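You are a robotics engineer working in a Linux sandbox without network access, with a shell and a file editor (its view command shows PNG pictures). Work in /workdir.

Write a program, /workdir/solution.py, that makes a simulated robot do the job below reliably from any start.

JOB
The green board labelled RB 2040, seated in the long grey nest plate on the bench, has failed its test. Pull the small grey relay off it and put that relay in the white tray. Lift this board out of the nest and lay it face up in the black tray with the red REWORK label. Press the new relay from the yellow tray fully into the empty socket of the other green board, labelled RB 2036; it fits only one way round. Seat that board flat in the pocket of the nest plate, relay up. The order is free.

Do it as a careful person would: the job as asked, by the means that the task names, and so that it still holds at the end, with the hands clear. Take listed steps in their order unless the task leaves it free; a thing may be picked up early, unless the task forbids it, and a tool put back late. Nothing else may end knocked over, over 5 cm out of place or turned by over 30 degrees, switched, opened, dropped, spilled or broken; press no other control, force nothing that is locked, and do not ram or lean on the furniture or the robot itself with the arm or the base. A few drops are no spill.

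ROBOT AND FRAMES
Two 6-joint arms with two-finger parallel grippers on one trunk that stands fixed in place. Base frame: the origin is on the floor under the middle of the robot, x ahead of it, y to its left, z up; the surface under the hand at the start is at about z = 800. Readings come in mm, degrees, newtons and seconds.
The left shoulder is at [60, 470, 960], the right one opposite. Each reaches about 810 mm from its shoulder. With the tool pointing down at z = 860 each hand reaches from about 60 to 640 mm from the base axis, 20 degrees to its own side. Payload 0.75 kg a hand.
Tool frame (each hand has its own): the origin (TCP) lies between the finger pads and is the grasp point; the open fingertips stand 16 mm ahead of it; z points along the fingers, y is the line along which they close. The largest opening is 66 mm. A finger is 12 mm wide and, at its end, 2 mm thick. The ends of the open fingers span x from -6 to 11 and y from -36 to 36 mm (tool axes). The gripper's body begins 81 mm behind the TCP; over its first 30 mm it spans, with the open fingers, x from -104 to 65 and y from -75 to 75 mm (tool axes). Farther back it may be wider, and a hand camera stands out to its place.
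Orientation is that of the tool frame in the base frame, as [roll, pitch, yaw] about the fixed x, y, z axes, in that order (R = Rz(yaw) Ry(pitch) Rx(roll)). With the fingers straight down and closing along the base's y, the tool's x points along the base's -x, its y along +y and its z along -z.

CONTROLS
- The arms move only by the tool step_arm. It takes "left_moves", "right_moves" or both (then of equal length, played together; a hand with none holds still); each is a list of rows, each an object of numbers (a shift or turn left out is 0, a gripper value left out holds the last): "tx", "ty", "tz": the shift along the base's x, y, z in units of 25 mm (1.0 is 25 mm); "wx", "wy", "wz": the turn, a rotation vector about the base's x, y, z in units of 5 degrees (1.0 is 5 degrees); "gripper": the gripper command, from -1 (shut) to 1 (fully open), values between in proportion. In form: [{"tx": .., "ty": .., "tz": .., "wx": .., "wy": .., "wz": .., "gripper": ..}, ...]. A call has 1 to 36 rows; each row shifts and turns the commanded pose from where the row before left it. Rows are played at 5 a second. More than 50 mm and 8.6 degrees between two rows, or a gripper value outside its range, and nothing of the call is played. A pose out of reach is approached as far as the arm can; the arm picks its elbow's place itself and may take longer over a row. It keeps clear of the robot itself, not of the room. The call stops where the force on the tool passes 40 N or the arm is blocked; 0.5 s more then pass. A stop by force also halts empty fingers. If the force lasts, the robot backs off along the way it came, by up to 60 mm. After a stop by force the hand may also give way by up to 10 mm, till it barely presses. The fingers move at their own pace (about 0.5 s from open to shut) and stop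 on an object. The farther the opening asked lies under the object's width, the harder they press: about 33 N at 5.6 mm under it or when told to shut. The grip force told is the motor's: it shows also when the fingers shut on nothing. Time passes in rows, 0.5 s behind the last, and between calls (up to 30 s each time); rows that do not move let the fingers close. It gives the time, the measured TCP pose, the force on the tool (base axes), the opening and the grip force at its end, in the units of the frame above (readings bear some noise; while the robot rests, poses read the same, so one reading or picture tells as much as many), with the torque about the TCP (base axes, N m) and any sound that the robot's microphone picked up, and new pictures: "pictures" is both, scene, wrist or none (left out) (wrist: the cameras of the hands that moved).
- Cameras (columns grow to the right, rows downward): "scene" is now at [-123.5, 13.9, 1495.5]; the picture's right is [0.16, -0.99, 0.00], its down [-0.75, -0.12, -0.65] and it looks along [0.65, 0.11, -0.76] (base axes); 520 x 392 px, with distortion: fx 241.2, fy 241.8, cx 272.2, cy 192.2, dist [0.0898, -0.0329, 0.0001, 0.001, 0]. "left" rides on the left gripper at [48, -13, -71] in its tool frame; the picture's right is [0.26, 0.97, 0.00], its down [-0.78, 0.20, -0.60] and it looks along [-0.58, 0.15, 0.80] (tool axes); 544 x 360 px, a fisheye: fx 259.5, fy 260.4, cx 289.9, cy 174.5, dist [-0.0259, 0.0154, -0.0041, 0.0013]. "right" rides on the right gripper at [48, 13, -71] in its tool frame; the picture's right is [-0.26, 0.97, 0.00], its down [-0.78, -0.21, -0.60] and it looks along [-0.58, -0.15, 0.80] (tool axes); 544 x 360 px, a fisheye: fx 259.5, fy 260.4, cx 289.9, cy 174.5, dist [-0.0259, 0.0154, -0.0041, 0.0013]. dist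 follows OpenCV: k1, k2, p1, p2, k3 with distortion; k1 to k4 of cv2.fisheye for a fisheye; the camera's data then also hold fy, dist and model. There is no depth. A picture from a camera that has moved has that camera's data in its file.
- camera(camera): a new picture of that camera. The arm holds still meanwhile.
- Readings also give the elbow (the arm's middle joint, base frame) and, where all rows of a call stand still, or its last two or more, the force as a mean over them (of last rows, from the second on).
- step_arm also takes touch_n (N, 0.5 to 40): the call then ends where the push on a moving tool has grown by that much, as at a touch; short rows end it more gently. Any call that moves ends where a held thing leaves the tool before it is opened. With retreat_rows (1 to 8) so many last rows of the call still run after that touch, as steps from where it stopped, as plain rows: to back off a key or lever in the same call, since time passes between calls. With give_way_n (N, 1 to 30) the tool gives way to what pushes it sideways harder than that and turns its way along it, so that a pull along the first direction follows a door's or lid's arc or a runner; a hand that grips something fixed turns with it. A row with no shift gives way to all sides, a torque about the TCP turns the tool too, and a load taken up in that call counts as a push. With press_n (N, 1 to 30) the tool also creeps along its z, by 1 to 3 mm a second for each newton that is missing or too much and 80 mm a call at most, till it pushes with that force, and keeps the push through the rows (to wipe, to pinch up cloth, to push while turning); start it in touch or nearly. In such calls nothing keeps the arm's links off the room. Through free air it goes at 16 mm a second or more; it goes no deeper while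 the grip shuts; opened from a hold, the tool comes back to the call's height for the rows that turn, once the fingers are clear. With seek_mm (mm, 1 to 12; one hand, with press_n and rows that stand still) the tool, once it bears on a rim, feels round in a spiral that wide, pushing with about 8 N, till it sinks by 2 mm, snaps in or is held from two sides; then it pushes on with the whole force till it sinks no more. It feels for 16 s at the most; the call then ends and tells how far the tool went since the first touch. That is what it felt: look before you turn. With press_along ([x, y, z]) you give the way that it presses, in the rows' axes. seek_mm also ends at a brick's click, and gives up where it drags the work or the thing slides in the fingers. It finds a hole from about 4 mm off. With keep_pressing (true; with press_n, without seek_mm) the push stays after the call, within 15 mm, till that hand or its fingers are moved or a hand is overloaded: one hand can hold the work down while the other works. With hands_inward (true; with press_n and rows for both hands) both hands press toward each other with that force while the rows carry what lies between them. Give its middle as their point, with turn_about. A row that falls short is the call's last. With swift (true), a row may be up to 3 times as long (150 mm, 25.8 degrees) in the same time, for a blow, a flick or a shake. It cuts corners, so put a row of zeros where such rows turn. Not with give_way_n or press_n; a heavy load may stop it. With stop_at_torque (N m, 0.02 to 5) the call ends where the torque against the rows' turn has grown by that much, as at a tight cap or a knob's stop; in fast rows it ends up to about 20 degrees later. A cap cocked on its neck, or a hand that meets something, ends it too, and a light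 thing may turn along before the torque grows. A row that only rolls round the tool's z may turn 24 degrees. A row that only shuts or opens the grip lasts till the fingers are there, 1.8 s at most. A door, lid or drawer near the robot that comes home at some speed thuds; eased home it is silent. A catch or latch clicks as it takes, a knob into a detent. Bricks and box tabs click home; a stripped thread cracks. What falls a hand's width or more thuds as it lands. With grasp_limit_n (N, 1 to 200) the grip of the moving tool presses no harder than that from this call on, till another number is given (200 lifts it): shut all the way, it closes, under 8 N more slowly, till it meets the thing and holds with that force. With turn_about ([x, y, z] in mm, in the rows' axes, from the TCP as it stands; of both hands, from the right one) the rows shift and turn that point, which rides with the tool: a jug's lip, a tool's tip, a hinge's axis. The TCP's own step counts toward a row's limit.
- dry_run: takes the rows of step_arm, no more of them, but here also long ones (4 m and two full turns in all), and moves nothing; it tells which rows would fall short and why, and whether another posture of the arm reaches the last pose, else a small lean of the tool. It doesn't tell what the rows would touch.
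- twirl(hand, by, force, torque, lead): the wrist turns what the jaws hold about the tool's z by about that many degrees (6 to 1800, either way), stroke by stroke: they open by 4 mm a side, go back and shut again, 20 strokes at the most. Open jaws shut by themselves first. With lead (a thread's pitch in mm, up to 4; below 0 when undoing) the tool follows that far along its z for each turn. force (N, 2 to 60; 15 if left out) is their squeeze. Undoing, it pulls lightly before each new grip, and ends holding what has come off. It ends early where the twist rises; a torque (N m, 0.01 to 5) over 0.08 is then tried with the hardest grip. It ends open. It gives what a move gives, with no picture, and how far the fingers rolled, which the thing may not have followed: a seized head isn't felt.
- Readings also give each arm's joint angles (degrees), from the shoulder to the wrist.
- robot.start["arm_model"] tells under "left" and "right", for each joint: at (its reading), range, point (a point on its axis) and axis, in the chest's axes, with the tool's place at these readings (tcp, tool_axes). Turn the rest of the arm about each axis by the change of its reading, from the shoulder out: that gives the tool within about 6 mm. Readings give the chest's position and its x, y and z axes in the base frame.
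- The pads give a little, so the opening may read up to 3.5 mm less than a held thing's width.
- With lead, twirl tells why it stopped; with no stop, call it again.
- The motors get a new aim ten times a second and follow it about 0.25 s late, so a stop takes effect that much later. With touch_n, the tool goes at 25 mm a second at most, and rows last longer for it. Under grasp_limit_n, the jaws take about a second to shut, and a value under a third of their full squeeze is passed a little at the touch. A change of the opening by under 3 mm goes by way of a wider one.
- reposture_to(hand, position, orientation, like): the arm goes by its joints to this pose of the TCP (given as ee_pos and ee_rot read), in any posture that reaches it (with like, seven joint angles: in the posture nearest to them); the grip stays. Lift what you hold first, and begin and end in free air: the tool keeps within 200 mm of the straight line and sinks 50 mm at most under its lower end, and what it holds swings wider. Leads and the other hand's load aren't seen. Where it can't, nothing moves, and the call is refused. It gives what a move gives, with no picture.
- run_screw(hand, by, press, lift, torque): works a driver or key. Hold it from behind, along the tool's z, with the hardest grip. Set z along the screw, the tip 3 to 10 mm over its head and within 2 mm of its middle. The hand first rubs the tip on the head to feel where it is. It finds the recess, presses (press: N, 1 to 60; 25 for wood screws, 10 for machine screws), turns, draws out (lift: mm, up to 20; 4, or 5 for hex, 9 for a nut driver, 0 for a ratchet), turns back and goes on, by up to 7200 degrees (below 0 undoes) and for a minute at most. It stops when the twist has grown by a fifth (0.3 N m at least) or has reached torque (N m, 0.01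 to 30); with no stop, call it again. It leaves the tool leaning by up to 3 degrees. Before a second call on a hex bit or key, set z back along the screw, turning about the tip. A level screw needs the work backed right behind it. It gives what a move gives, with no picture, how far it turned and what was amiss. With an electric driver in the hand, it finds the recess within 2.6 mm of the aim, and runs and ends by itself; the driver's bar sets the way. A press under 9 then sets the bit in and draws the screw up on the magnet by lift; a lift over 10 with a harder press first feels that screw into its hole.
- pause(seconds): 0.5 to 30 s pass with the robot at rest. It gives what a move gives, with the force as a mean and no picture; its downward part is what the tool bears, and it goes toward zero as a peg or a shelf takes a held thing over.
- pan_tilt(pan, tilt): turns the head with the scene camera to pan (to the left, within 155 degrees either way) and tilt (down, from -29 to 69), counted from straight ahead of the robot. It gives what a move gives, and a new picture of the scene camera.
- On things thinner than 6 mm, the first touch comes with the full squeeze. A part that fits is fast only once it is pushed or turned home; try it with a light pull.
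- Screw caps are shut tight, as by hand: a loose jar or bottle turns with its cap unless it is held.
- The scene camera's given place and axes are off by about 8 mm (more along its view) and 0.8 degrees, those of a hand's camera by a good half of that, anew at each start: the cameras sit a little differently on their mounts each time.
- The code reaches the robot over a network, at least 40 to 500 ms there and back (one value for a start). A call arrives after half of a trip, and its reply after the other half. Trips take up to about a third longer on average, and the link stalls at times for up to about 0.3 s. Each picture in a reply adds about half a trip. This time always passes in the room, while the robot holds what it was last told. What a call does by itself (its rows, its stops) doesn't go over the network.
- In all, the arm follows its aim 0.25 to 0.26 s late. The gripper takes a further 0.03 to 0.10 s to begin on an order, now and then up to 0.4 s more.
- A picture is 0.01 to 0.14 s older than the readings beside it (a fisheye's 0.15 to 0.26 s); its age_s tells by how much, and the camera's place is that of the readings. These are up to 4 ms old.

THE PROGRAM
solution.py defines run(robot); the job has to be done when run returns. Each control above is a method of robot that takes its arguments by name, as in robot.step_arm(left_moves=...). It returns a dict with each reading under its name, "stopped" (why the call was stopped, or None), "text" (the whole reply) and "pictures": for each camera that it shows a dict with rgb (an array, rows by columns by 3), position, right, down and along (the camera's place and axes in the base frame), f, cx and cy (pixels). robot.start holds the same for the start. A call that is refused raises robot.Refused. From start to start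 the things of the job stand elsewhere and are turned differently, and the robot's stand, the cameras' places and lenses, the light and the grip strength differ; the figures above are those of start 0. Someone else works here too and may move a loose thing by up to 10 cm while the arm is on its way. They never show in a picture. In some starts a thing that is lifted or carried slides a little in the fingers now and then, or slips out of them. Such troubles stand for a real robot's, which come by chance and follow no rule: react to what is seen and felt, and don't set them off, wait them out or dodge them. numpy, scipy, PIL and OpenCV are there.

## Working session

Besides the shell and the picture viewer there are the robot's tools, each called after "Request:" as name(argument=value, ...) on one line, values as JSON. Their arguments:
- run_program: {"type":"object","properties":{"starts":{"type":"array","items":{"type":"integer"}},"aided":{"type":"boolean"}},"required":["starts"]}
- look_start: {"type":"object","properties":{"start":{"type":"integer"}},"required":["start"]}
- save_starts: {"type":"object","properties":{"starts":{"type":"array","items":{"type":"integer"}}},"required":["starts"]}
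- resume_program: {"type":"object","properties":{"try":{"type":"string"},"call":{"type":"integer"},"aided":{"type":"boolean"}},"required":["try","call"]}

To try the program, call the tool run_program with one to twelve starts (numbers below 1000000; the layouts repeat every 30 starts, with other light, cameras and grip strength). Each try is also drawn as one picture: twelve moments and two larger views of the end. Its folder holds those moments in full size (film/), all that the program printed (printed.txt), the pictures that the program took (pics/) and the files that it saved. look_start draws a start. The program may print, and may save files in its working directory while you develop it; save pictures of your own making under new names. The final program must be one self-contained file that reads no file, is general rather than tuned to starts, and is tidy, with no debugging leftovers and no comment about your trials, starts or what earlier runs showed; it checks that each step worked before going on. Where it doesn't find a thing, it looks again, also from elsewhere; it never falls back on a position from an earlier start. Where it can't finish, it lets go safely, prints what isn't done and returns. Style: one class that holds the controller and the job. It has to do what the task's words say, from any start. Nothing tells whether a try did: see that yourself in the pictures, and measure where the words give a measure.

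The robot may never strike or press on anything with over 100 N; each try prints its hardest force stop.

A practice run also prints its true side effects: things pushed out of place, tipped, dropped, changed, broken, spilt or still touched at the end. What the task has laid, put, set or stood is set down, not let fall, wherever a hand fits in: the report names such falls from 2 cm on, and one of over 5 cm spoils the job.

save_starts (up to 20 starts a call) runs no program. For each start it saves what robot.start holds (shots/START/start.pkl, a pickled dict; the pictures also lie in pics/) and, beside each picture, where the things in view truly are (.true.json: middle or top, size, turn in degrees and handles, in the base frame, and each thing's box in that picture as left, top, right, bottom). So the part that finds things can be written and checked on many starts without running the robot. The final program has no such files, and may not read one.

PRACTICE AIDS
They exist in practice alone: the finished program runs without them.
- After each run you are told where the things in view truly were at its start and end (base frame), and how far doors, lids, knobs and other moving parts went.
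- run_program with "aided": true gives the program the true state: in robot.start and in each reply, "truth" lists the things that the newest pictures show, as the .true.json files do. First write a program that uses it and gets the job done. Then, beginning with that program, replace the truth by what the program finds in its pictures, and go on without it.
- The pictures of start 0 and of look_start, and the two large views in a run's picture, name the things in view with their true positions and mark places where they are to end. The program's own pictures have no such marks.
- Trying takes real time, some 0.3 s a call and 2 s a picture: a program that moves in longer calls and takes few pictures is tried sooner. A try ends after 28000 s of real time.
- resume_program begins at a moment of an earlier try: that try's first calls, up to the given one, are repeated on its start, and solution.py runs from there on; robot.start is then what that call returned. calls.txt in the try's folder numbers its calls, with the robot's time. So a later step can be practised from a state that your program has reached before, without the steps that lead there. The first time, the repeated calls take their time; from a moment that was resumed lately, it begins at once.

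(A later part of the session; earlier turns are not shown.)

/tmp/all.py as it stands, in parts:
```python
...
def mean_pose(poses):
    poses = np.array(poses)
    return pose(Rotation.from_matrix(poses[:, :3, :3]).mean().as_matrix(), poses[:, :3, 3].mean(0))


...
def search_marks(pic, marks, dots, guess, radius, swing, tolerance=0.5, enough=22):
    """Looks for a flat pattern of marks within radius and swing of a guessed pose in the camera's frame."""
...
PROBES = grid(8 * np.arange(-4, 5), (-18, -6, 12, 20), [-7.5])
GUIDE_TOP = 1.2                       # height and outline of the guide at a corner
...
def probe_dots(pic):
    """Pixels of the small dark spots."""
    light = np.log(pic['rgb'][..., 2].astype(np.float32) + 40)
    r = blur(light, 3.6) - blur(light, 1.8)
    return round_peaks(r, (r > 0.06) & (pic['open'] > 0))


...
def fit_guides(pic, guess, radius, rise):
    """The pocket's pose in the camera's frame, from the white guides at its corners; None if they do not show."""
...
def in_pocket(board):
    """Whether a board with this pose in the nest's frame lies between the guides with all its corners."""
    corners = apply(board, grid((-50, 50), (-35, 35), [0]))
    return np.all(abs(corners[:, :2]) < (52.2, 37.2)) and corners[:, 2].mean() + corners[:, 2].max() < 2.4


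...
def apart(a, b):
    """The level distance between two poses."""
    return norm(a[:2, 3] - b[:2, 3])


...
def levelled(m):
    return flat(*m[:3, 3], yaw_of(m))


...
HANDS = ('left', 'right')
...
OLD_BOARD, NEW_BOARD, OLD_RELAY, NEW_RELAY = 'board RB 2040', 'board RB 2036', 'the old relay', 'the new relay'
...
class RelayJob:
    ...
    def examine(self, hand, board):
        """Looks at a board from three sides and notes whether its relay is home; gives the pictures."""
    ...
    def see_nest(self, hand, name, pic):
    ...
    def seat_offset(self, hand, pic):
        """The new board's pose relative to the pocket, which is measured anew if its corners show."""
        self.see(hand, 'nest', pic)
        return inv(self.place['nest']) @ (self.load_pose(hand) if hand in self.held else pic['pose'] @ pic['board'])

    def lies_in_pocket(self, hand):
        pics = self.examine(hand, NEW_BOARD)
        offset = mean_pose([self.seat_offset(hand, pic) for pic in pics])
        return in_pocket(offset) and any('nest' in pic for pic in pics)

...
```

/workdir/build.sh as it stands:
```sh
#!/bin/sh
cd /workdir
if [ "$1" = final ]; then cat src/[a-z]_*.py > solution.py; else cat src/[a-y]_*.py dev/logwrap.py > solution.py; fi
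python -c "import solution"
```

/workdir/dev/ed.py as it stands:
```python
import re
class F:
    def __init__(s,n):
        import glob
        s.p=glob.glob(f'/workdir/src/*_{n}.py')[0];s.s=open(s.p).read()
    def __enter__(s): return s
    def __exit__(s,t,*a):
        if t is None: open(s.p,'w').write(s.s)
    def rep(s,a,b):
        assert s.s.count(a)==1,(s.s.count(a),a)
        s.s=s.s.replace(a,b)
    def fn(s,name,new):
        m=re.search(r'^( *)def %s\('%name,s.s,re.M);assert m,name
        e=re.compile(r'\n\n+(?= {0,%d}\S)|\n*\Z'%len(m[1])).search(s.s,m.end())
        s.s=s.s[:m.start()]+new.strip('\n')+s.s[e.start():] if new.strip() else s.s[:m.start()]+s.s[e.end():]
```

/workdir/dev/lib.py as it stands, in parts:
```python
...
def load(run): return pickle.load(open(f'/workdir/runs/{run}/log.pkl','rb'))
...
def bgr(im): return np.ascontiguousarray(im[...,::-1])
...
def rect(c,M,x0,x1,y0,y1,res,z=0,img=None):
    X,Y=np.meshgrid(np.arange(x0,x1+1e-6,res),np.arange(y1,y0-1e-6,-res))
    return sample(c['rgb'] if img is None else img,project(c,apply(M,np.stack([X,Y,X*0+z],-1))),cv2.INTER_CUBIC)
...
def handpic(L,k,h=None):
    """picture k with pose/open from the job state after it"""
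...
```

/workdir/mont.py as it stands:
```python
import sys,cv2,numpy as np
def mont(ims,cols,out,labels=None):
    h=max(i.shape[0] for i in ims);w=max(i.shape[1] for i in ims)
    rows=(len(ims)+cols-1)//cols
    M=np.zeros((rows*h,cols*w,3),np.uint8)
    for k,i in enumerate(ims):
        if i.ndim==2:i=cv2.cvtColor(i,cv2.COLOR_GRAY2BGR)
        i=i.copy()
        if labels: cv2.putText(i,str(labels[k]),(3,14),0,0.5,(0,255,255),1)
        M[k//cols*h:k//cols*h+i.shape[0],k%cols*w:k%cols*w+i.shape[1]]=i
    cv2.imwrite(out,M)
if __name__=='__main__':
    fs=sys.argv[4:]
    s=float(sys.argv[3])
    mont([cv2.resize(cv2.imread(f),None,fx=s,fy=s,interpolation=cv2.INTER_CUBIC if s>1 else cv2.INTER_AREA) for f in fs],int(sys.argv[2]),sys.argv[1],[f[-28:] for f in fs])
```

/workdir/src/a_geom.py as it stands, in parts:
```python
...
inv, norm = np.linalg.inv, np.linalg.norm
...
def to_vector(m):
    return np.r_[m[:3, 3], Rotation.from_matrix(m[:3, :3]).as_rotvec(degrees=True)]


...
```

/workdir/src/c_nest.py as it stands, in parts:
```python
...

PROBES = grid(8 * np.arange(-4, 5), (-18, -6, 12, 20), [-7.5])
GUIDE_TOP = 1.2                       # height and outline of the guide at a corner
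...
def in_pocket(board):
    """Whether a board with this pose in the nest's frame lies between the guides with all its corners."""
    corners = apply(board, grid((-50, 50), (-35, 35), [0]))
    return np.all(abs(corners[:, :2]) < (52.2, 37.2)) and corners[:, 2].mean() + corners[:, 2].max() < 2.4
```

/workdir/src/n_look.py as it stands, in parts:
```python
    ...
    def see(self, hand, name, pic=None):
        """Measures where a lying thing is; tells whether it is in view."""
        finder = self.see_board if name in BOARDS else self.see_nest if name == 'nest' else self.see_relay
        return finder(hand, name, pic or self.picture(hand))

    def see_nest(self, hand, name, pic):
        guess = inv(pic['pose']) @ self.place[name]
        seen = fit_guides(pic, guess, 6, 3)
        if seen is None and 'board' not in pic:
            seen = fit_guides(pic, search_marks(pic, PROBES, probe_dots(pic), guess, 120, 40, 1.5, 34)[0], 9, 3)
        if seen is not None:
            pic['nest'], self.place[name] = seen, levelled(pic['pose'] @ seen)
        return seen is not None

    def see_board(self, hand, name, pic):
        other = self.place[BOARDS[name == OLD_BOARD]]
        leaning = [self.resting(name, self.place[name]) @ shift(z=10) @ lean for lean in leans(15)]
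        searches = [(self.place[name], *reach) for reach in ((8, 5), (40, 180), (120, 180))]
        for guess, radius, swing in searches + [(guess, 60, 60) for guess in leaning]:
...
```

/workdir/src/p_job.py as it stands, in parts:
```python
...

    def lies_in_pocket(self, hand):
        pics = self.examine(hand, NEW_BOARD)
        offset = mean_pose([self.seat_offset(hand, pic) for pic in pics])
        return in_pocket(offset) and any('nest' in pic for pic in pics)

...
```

View /workdir/view/a.png

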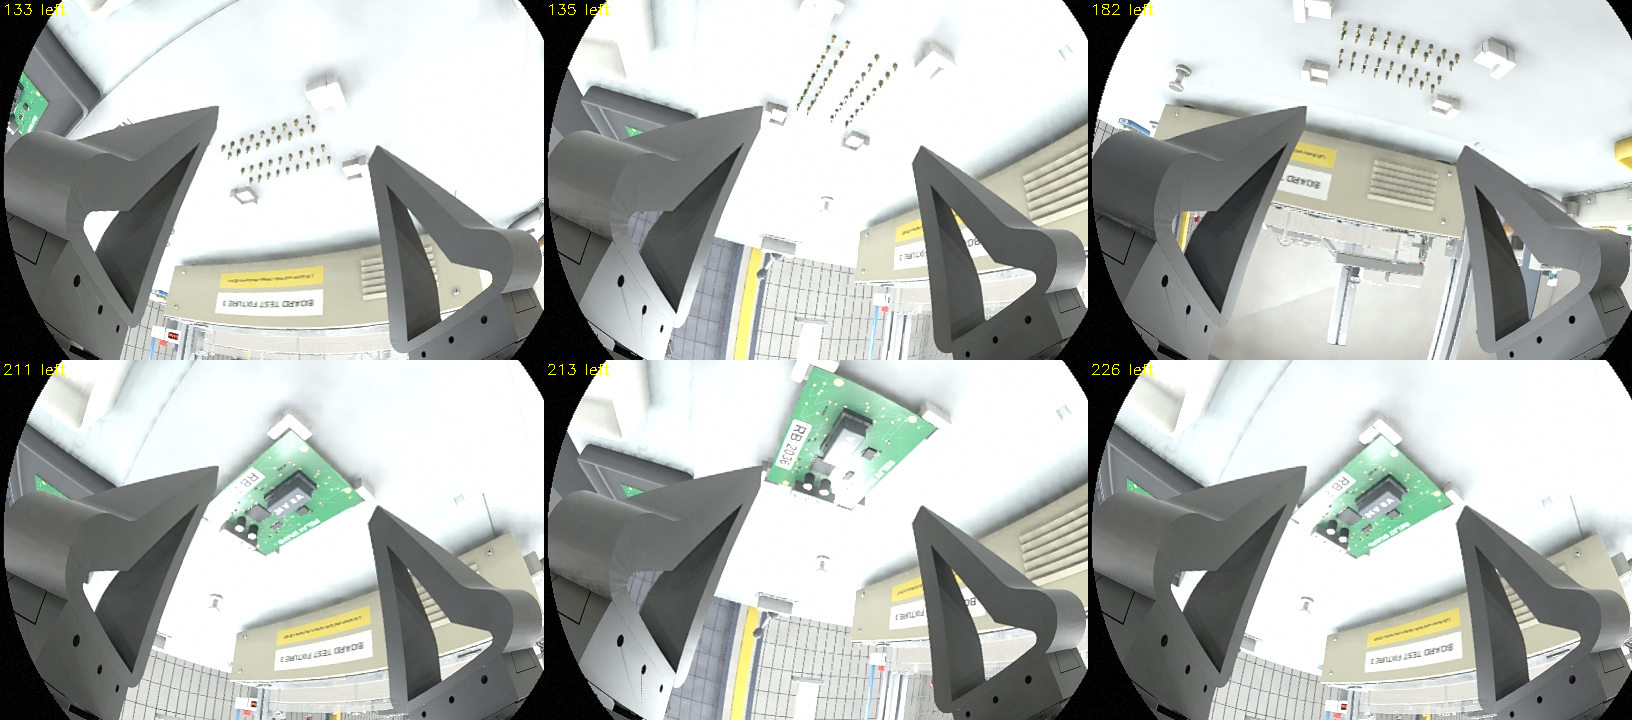

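```bash
cd /workdir/dev; cat ../src/a_geom.py | sed -n 95,183p; cat > t202.py <<'E'
from lib import *
L=load('043_start202');ims=[]
for k in (133,135,137,211,213,216):
    c=handpic(L,k);g=inv(c['pose'])@c['st']['place']['nest']
    r=rect(c,g,-70,70,-55,55,0.25,GUIDE_TOP)
    ims.append(bgr(np.clip((r.astype(float)-150)*255/105,0,255).astype('uint8')))
    s,n=search_marks(c, PROBES, probe_dots(c), g, 120, 40, 1.5, 34)
    print(k,n,to_vector(inv(g)@s))
cv2.imwrite('/workdir/view/a.png',np.vstack([np.hstack(ims[:3]),np.hstack(ims[3:])]))
E
python t202.py
```

```text
# ---------------------------------------------------------------- cameras

def project(pic, points):
    """Pixels of points given in the camera's frame."""
    x, y, z = np.moveaxis(points, -1, 0)
    k = pic.get('dist', np.zeros(5))
    if pic.get('model') == 'fisheye':
        r = np.hypot(x, y) + 1e-9
        t = np.arctan2(r, z)
        s = t * np.polyval([k[3], k[2], k[1], k[0], 1], t * t) / r
        a, b = x * s, y * s
    else:
        x, y = x / np.maximum(z, 1.0), y / np.maximum(z, 1.0)
        r2 = np.minimum(x * x + y * y, 2.8)
        s = np.polyval([k[4], k[1], k[0], 1], r2)
        a, b = x * s + k[3] * r2, y * s + k[2] * r2
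    return np.stack([pic['f'] * a + pic['cx'], pic.get('fy', pic['f']) * b + pic['cy']], -1)


def rays(pic, pixels):
    """Unit directions, in the frame of a hand's camera, of these pixels."""
    a = (pixels[..., 0] - pic['cx']) / pic['f']
    b = (pixels[..., 1] - pic['cy']) / pic['fy']
    k = pic['dist']
    t = d = np.hypot(a, b) + 1e-9
    for _ in range(6):
        t = d / np.polyval([k[3], k[2], k[1], k[0], 1], t * t)
    return np.stack([np.sin(t) * a / d, np.sin(t) * b / d, np.cos(t)], -1)


def on_plane(pic, camera, pixels, z):
    """x and y where the pixels' rays meet the level plane at height z."""
    d = rays(pic, pixels) @ camera[:3, :3].T
    return camera[:2, 3] + d[..., :2] * ((z - camera[2, 3]) / np.minimum(d[..., 2:], -1e-3))


def sample(image, pixels, mode=cv2.INTER_LINEAR):
    """Image values at an array of pixels of any shape; zero outside the picture."""
    count = pixels.size // 2
    padded = np.zeros((-(-max(count, 1) // 1024) * 1024, 2), np.float32)
    padded[:count] = np.clip(pixels.reshape(-1, 2), -9, 9999)
    values = cv2.remap(image, padded.reshape(-1, 1024, 2), None, mode)
    return values.reshape((-1,) + image.shape[2:])[:count].reshape(pixels.shape[:-1] + image.shape[2:])


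def grey_of(pic):
    return pic['rgb'].astype(np.float32).mean(2)


def blur(image, sigma):
    return cv2.GaussianBlur(image, (0, 0), sigma)


def edge_pixels(pic, seen, edges):
    """Pixels and outward picture normals of edge points (rows of point, tangent, outward)."""
    point, along, out = edges[:, 0], edges[:, 1], edges[:, 2]
    at = project(pic, apply(seen, point))
    tangent = project(pic, apply(seen, point + 0.1 * along)) - at
    normal = tangent[:, ::-1] * [1, -1] / (norm(tangent, axis=1)[:, None] + 1e-12)
    outward = project(pic, apply(seen, point + 0.1 * out)) - at
    return at, normal * np.sign((outward * normal).sum(1))[:, None]


def find_steps(image, at, normal, reach, signed=True):
    """The strongest rise (or, unsigned, change) of the image along each normal: pixel and slope."""
    s = np.arange(-reach - 3, reach + 3.01, 0.125)
    line = at[:, None] + s[None, :, None] * normal[:, None]
    slope = 8 * ndimage.gaussian_filter1d(sample(image, line), 6, axis=1, order=1)[:, 24:-24]
    if not signed:
        slope = norm(slope.reshape(slope.shape[:2] + (-1,)), axis=2)
    best = slope.argmax(1)
    inner = (best > 0) & (best < slope.shape[1] - 1)
    return line[np.arange(len(at)), best + 24], slope.max(1) * inner


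def segment(start, along, steps, outward):
    return [(np.add(start, np.multiply(t, along)), along, outward) for t in steps]


def given_pose(pic):
    axes = np.c_[pic['right'], pic['down'], pic['along']]
    return pose(Rotation.from_matrix(axes).as_matrix(), pic['position'])


def mean_pose(poses):
    poses = np.array(poses)
    return pose(Rotation.from_matrix(poses[:, :3, :3]).mean().as_matrix(), poses[:, :3, 3].mean(0))


133 36 [-0.29  0.61  1.39 -0.43  0.43 -0.34]
135 36 [ 0.    0.43  1.   -0.32 -0.2  -0.29]
137 36 [-0.03  0.5   0.88 -0.54  0.79 -0.26]
211 7 [-9.09 -5.4  14.26  1.85  1.35 38.3 ]
213 7 [-27.41  15.04   2.78  -0.08  -1.47   0.59]
216 7 [-17.82 -12.97 -12.25   0.89  -1.55 -32.29]
```

View /workdir/view/a.png

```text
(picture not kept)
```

```bash
cd /workdir; cat src/c_board.py
```

```text
# ---------------------------------------------------------------- the boards
# Board frame: origin in the middle of the upper face, x toward the socket's end, y toward the label.

BOARD_HALF = np.array([50.0, 35.0])
BOARD_THICK = 1.6
VIAS = np.pad([
    (27.26, 30.39), (39.83, 30.88), (35.89, 27.11), (38.22, 26.56), (42.91, 26.89), (23.77, 22.95),
    (-31.77, 20.38), (-6.02, 18.82), (9.10, 17.47), (-8.43, 14.69), (42.41, 3.57), (40.42, 1.93), (37.88, 1.42),
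    (44.07, -4.96), (39.28, -7.29), (38.85, -13.77), (42.61, -15.67), (44.16, -27.22), (34.04, -5.53),
    (6.51, -7.06), (1.42, -6.90), (-0.34, -3.92), (-3.75, -3.60), (-3.16, -11.34), (-5.06, -14.09),
    (-5.12, -16.25), (1.62, -15.53), (-0.76, -24.49), (-33.06, -29.88), (-37.15, -22.69), (-32.35, -13.73),
    (-27.18, -11.39), (-26.63, 0.32), (-20.65, -15.38), (25.28, -18.38), (-27.10, 19.09), (-21.43, 13.19),
    (-31.87, -10.08), (43.85, -18.89)], ((0, 0), (0, 1)))


def round_peaks(r, where):
    """Pixels of the round peaks of the image r."""
    j, i = np.nonzero((r == cv2.dilate(r, np.ones((3, 3)))) & where)
    dx, dy = (r[j, i + 1] - r[j, i - 1]) / 2, (r[j + 1, i] - r[j - 1, i]) / 2
    xx, yy = r[j, i + 1] + r[j, i - 1] - 2 * r[j, i], r[j + 1, i] + r[j - 1, i] - 2 * r[j, i]
    xy = (r[j + 1, i + 1] + r[j - 1, i - 1] - r[j + 1, i - 1] - r[j - 1, i + 1]) / 4
    det = np.maximum(xx * yy - xy * xy, 1e-12)
    dots = np.c_[i - (yy * dx - xy * dy) / det, j - (xx * dy - xy * dx) / det]
    return dots[det > 0.15 * (xx + yy) ** 2]


def via_dots(pic):
    """Pixels of the small bright spots that lie on green."""
    rgb = pic['rgb'].astype(np.float32)
    light = np.log(rgb[..., 0] + 0.5 * rgb[..., 1] + 20)
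    r = blur(light, 1.0) - blur(light, 2.0)
    green = cv2.dilate(cv2.morphologyEx(green_mask(pic), cv2.MORPH_CLOSE, np.ones((31, 31))), np.ones((9, 9)))
    return round_peaks(r, (r > 0.012) & (green > 0) & (pic['open'] > 0))


def green_mask(pic):
    red, green, blue = np.moveaxis(blur(pic['rgb'].astype(np.float32), 1.5), -1, 0)
    return (green - np.maximum(red, 0.92 * blue) > 0.07 * (green + 25)).astype(np.uint8)


def lacks_green(pic, seen):
    """Whether the picture shows hardly any green where a board at this pose in the camera's frame would be."""
    pixels = project(pic, apply(seen, 0.9 * BOARD_AREA))
    shown = sample(pic['open'], pixels)
    return sample(green_mask(pic), pixels) @ shown < 0.15 * shown.sum()


def fit_marks(pic, marks, dots, seen, tolerance):
    """Refines the pose, in the camera's frame, of a pattern of marks that show as dots; gives it and how many agree."""
    tree, start = cKDTree(dots), seen
    for reach in np.array([2.5, 2.5, 2, 1, 0.4]) + tolerance:
        distance, nearest = tree.query(project(pic, apply(seen, marks)))
        near, spots = marks[distance < reach], dots[nearest[distance < reach]]
        if len(near) < 6:
            return start, 0
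        seen = seen @ from_vector(solve(
            lambda v: (project(pic, apply(seen @ from_vector(v), near)) - spots).ravel(), 6, reach / 5,
            lambda v: to_vector(inv(start) @ seen @ from_vector(v)) / [10, 10, 10, 3, 3, 5], 3))
    distance, nearest = tree.query(project(pic, apply(seen, marks)))
    return seen, len(set(nearest[distance < tolerance]))


def search_marks(pic, marks, dots, guess, radius, swing, tolerance=0.5, enough=22):
    """Looks for a flat pattern of marks within radius and swing of a guessed pose in the camera's frame."""
    spots = on_plane(pic, inv(guess), dots, marks[0, 2])
    spots = spots[norm(spots, axis=1) < radius + 62]
    best = guess, 0
    if len(spots) < 8:
        return best
    cell, guesses = 1.25, [(np.inf, 0, 0, 0, 0)]
    cells = int(2 * radius / cell) + 1
    eye = inv(guess)[:3, 3] - (0, 0, marks[0, 2])
    for yaw, scale in grid(np.arange(-swing, swing + 0.1, 2.5), np.arange(0.88, 1.13, 0.04)):
        votes = (spots[:, None] - scale * apply(spin(z=yaw), marks)[None, :, :2]).reshape(-1, 2)
        votes = ((votes[abs(votes).max(1) < radius] + radius) / cell).astype(int)
        tally = np.bincount(votes[:, 0] * cells + votes[:, 1], minlength=cells * cells).reshape(cells, cells)
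        tally = tally[1:, 1:] + tally[:-1, 1:] + tally[1:, :-1] + tally[:-1, :-1]
        place = (np.array(np.unravel_index(tally.argmax(), tally.shape)) + 1) * cell - radius
        guesses.append((tally.max(), *(eye + (np.r_[place, 0] - eye) / scale), yaw))
    for _, x, y, z, yaw in sorted(guesses, reverse=True)[:25]:
        seen, count = fit_marks(pic, marks, dots, guess @ flat(x, y, z, yaw), tolerance)
        if count > best[1]:
            best = seen, count
        if count >= enough:
            break
    return best


def search_board(pic, guess, radius, swing):
    return search_marks(pic, VIAS, via_dots(pic), guess, radius, swing)


def settle_board(pic, seen, count):
    """Repeats a fit from its own result, since each fit keeps a part of the tilt that it began with."""
    for _ in range(2):
        seen, count = max(search_board(pic, seen, 8, 5), (seen, count), key=lambda fit: fit[1])
    return seen, count
```

```bash
cd /workdir/dev; cat > t_probe.py <<'E'
from lib import *
R=[]
for p in sorted(glob.glob('../runs/04[13]_*/log.pkl')+glob.glob('../runs/03[34]_*/log.pkl')):
  run=p.split('/')[2];L=load(run);out=[]
  for k,o in enumerate(L):
    if k and any(h in o.get('pictures',{}) for h in HANDS) and isinstance(o.get('state'),bytes) and 'measure_nest' in o['stack']:
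        c=handpic(L,k);st=c['st']
        if apart(st['place'][NEW_BOARD],st['place']['nest'])<50: continue
        g=inv(c['pose'])@st['place']['nest']
        a=fit_guides(c,g,6,3);s,n=search_marks(c,PROBES,probe_dots(c),g,120,40,1.5,34)
        v=to_vector(inv(levelled(c['pose']@(g if a is None else a)))@levelled(c['pose']@s))
        out.append('%s%d(%.1f %.1f %.1f y%.1f)'%('' if a is not None else '*',n,*v[[0,1,2,5]]))
        if a is not None and n>=30:R.append(v)
        if len(out)>3:break
  print(run,*out)
R=np.array(R);print(len(R),R.mean(0),R.std(0),abs(R).max(0))
E
timeout 560 python t_probe.py
```

```text
033_start101 36(-0.2 0.4 1.0 y-0.0) 27(-0.2 0.3 0.5 y-0.1)
033_start84 36(0.2 0.9 0.9 y0.1) 36(0.4 -0.0 0.8 y0.1)
033_start86 36(0.1 0.8 1.0 y0.1) 34(0.4 -0.1 0.1 y0.1)
033_start90 36(-0.3 0.8 0.6 y-0.1) 36(0.3 0.0 0.4 y0.2)
033_start91 36(0.3 0.3 0.5 y0.0) 35(0.4 -0.1 0.1 y0.0)
033_start92 36(0.3 0.4 0.5 y0.0) 36(0.4 -0.0 0.6 y0.1)
033_start93 36(0.3 0.6 1.1 y0.1) 35(0.6 -0.1 -0.4 y0.2)
033_start94 36(-0.1 0.6 0.4 y-0.3) 30(-0.1 0.1 0.3 y0.0) 36(0.2 -0.1 0.4 y0.0) 31(-0.2 0.1 0.2 y0.0)
033_start95 36(0.3 0.4 0.2 y0.0) 35(0.4 0.0 0.0 y0.2)
033_start96 36(-0.1 0.5 0.8 y-0.1) 33(0.1 -0.0 -0.0 y0.2) 36(0.4 -0.0 1.0 y0.0) 36(0.5 0.0 1.0 y0.0)
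033_start97 36(-0.3 0.4 0.5 y-0.0) 35(-0.1 0.1 -0.1 y0.0)
033_start99 36(0.3 0.6 0.7 y-0.0) 36(0.1 -0.1 0.4 y-0.0)
034_start100
034_start103 35(0.3 1.0 0.7 y0.1) 36(0.5 0.1 0.3 y0.2)
034_start104 36(-0.2 0.8 0.7 y-0.0) 36(0.3 -0.1 0.8 y0.1)
034_start105 36(-0.2 0.7 0.9 y-0.1) 36(-0.1 0.3 0.1 y-0.1)
034_start106 36(0.3 0.5 0.8 y0.1) 34(0.5 -0.0 -0.1 y0.2)
034_start107 36(-0.3 0.6 0.8 y-0.1) 36(0.1 0.7 0.2 y0.1)
034_start108 36(-0.2 0.9 1.0 y0.0) 36(0.4 -0.1 0.7 y0.1)
034_start109 36(-0.1 0.6 0.9 y-0.0) 36(0.2 0.7 0.2 y0.1)
034_start110 36(-0.2 0.6 0.6 y-0.2) 36(0.3 0.0 0.9 y0.1)
034_start111 36(0.2 0.4 0.2 y0.0) 34(0.3 -0.2 -0.3 y-0.0)
034_start93 36(0.2 0.3 0.6 y0.0) 35(0.4 0.1 -0.1 y-0.0)
034_start95 36(-0.2 0.3 -0.0 y-0.1) 34(0.5 0.3 -1.1 y0.0)
041_start100 36(-0.2 0.2 0.2 y-0.0) 36(0.3 -0.0 0.4 y0.2)
041_start112 36(0.3 0.5 0.6 y0.0) 34(0.5 -0.1 -0.5 y0.0)
041_start113 36(0.3 0.6 1.1 y0.1) 32(0.2 0.1 -0.2 y0.1)
041_start114 36(0.3 0.9 0.9 y0.1) 36(0.4 0.0 0.4 y0.2)
041_start115 36(0.2 0.6 0.9 y0.1) 30(0.6 0.2 -0.4 y0.2)
041_start116 36(0.2 0.8 0.9 y0.1) 35(0.3 0.0 0.1 y0.1)
041_start117 36(-0.2 0.6 0.9 y-0.1) 36(0.2 0.6 0.5 y0.0)
041_start119 36(0.2 0.4 0.6 y0.0) 34(0.3 0.0 -0.3 y0.2)
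041_start200 36(-0.2 0.9 0.9 y-0.1) 36(0.3 -0.0 0.7 y0.0)
041_start204 36(0.2 1.0 0.9 y0.0) 36(0.4 0.1 0.4 y0.2)
041_start205 36(0.2 0.3 0.6 y-0.0) 33(0.5 0.0 0.1 y0.1)
041_start206 36(0.2 0.9 0.8 y0.1) 36(0.5 -0.1 0.1 y0.2)
043_start100 36(-0.1 0.2 0.2 y-0.1) 36(0.4 -0.0 0.5 y0.0)
043_start201 36(0.2 0.6 0.7 y0.0) 34(0.2 0.2 0.3 y0.1)
043_start202 *36(-0.3 0.6 1.4 y-0.3) *36(0.0 0.4 1.0 y-0.3) *36(-0.0 0.5 0.9 y-0.3) *36(-1.0 0.1 1.9 y-0.5)
043_start203 36(0.4 0.6 1.0 y0.1) 36(0.4 -0.1 -0.0 y0.1)
043_start207 36(-0.3 0.5 0.6 y-0.1) 36(0.2 0.6 0.2 y0.1)
043_start208 36(-0.1 0.9 0.8 y-0.2) 36(0.3 0.9 0.7 y0.1)
043_start209 36(0.4 0.8 1.1 y0.1) 36(0.4 -0.2 0.2 y0.0)
043_start210 36(-0.2 0.8 0.9 y-0.0) 36(0.3 -0.2 0.8 y0.1)
043_start211 36(0.3 0.5 0.9 y0.1) 36(0.4 0.1 0.2 y0.2)
043_start212 36(-0.2 0.8 0.9 y-0.2) 36(0.3 -0.1 0.8 y0.0)
043_start213 36(0.2 0.3 0.7 y0.0) 36(0.3 0.1 -0.5 y0.2)
043_start214 36(-0.3 0.3 0.5 y0.0) 32(-0.3 -0.1 -0.3 y0.1)
95 [0.18 0.33 0.46 0.   0.   0.05] [0.25 0.35 0.44 0.   0.   0.1 ] [0.57 1.01 1.14 0.   0.   0.27]
```

```bash
cd /workdir/dev; cat > e41.py <<'E'
from ed import *
with F('nest') as f:
    f.rep("(-18, -6, 12, 20), [-7.5])","(-18, -6, 12, 20), [-7.0])")
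    f.rep("and corners[:, 2].mean() + corners[:, 2].max() < 2.4","and -6 < corners[:, 2].mean() + corners[:, 2].max() < 2.4")
with F('look') as f:
    f.fn('see_nest','''    def see_nest(self, hand, name, pic):
        """Measures the pocket by its guides or, if they do not show, by the probes in it."""
        guess = inv(pic['pose']) @ self.place[name]
        seen = fit_guides(pic, guess, 6, 3)
        if seen is None and 'board' not in pic:
            by_probes, count = search_marks(pic, PROBES, probe_dots(pic), guess, 120, 40, 1.5, 34)
            seen = fit_guides(pic, by_probes, 9, 3)
            if seen is None and count >= 34:
                seen = by_probes
        if seen is not None:
            self.place[name] = levelled(pic['pose'] @ seen)
        return seen is not None
''')
with F('job') as f:
    f.fn('lies_in_pocket','''    def lies_in_pocket(self, hand):
        return in_pocket(mean_pose([self.seat_offset(hand, pic) for pic in self.examine(hand, NEW_BOARD)]))
''')
E
python e41.py; cd ..; grep -n "'nest' in\|pic\['nest'\]" src/*.py dev/logwrap.py; awk 'length>120' src/*.py; ./build.sh; diff -r old/src_043 src
```

```text
src/o_plan.py:42:        if 'nest' in self.place:
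diff -r old/src_043/c_nest.py src/c_nest.py
4c4
< PROBES = grid(8 * np.arange(-4, 5), (-18, -6, 12, 20), [-7.5])
---
> PROBES = grid(8 * np.arange(-4, 5), (-18, -6, 12, 20), [-7.0])
64c64
<     return np.all(abs(corners[:, :2]) < (52.2, 37.2)) and corners[:, 2].mean() + corners[:, 2].max() < 2.4
---
>     return np.all(abs(corners[:, :2]) < (52.2, 37.2)) and -6 < corners[:, 2].mean() + corners[:, 2].max() < 2.4
diff -r old/src_043/n_look.py src/n_look.py
172a173
>         """Measures the pocket by its guides or, if they do not show, by the probes in it."""
176c177,180
<             seen = fit_guides(pic, search_marks(pic, PROBES, probe_dots(pic), guess, 120, 40, 1.5, 34)[0], 9, 3)
---
>             by_probes, count = search_marks(pic, PROBES, probe_dots(pic), guess, 120, 40, 1.5, 34)
>             seen = fit_guides(pic, by_probes, 9, 3)
>             if seen is None and count >= 34:
>                 seen = by_probes
178c182
<             pic['nest'], self.place[name] = seen, levelled(pic['pose'] @ seen)
---
>             self.place[name] = levelled(pic['pose'] @ seen)
diff -r old/src_043/p_job.py src/p_job.py
247,249c247
<         pics = self.examine(hand, NEW_BOARD)
<         offset = mean_pose([self.seat_offset(hand, pic) for pic in pics])
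<         return in_pocket(offset) and any('nest' in pic for pic in pics)
---
>         return in_pocket(mean_pose([self.seat_offset(hand, pic) for pic in self.examine(hand, NEW_BOARD)]))
```

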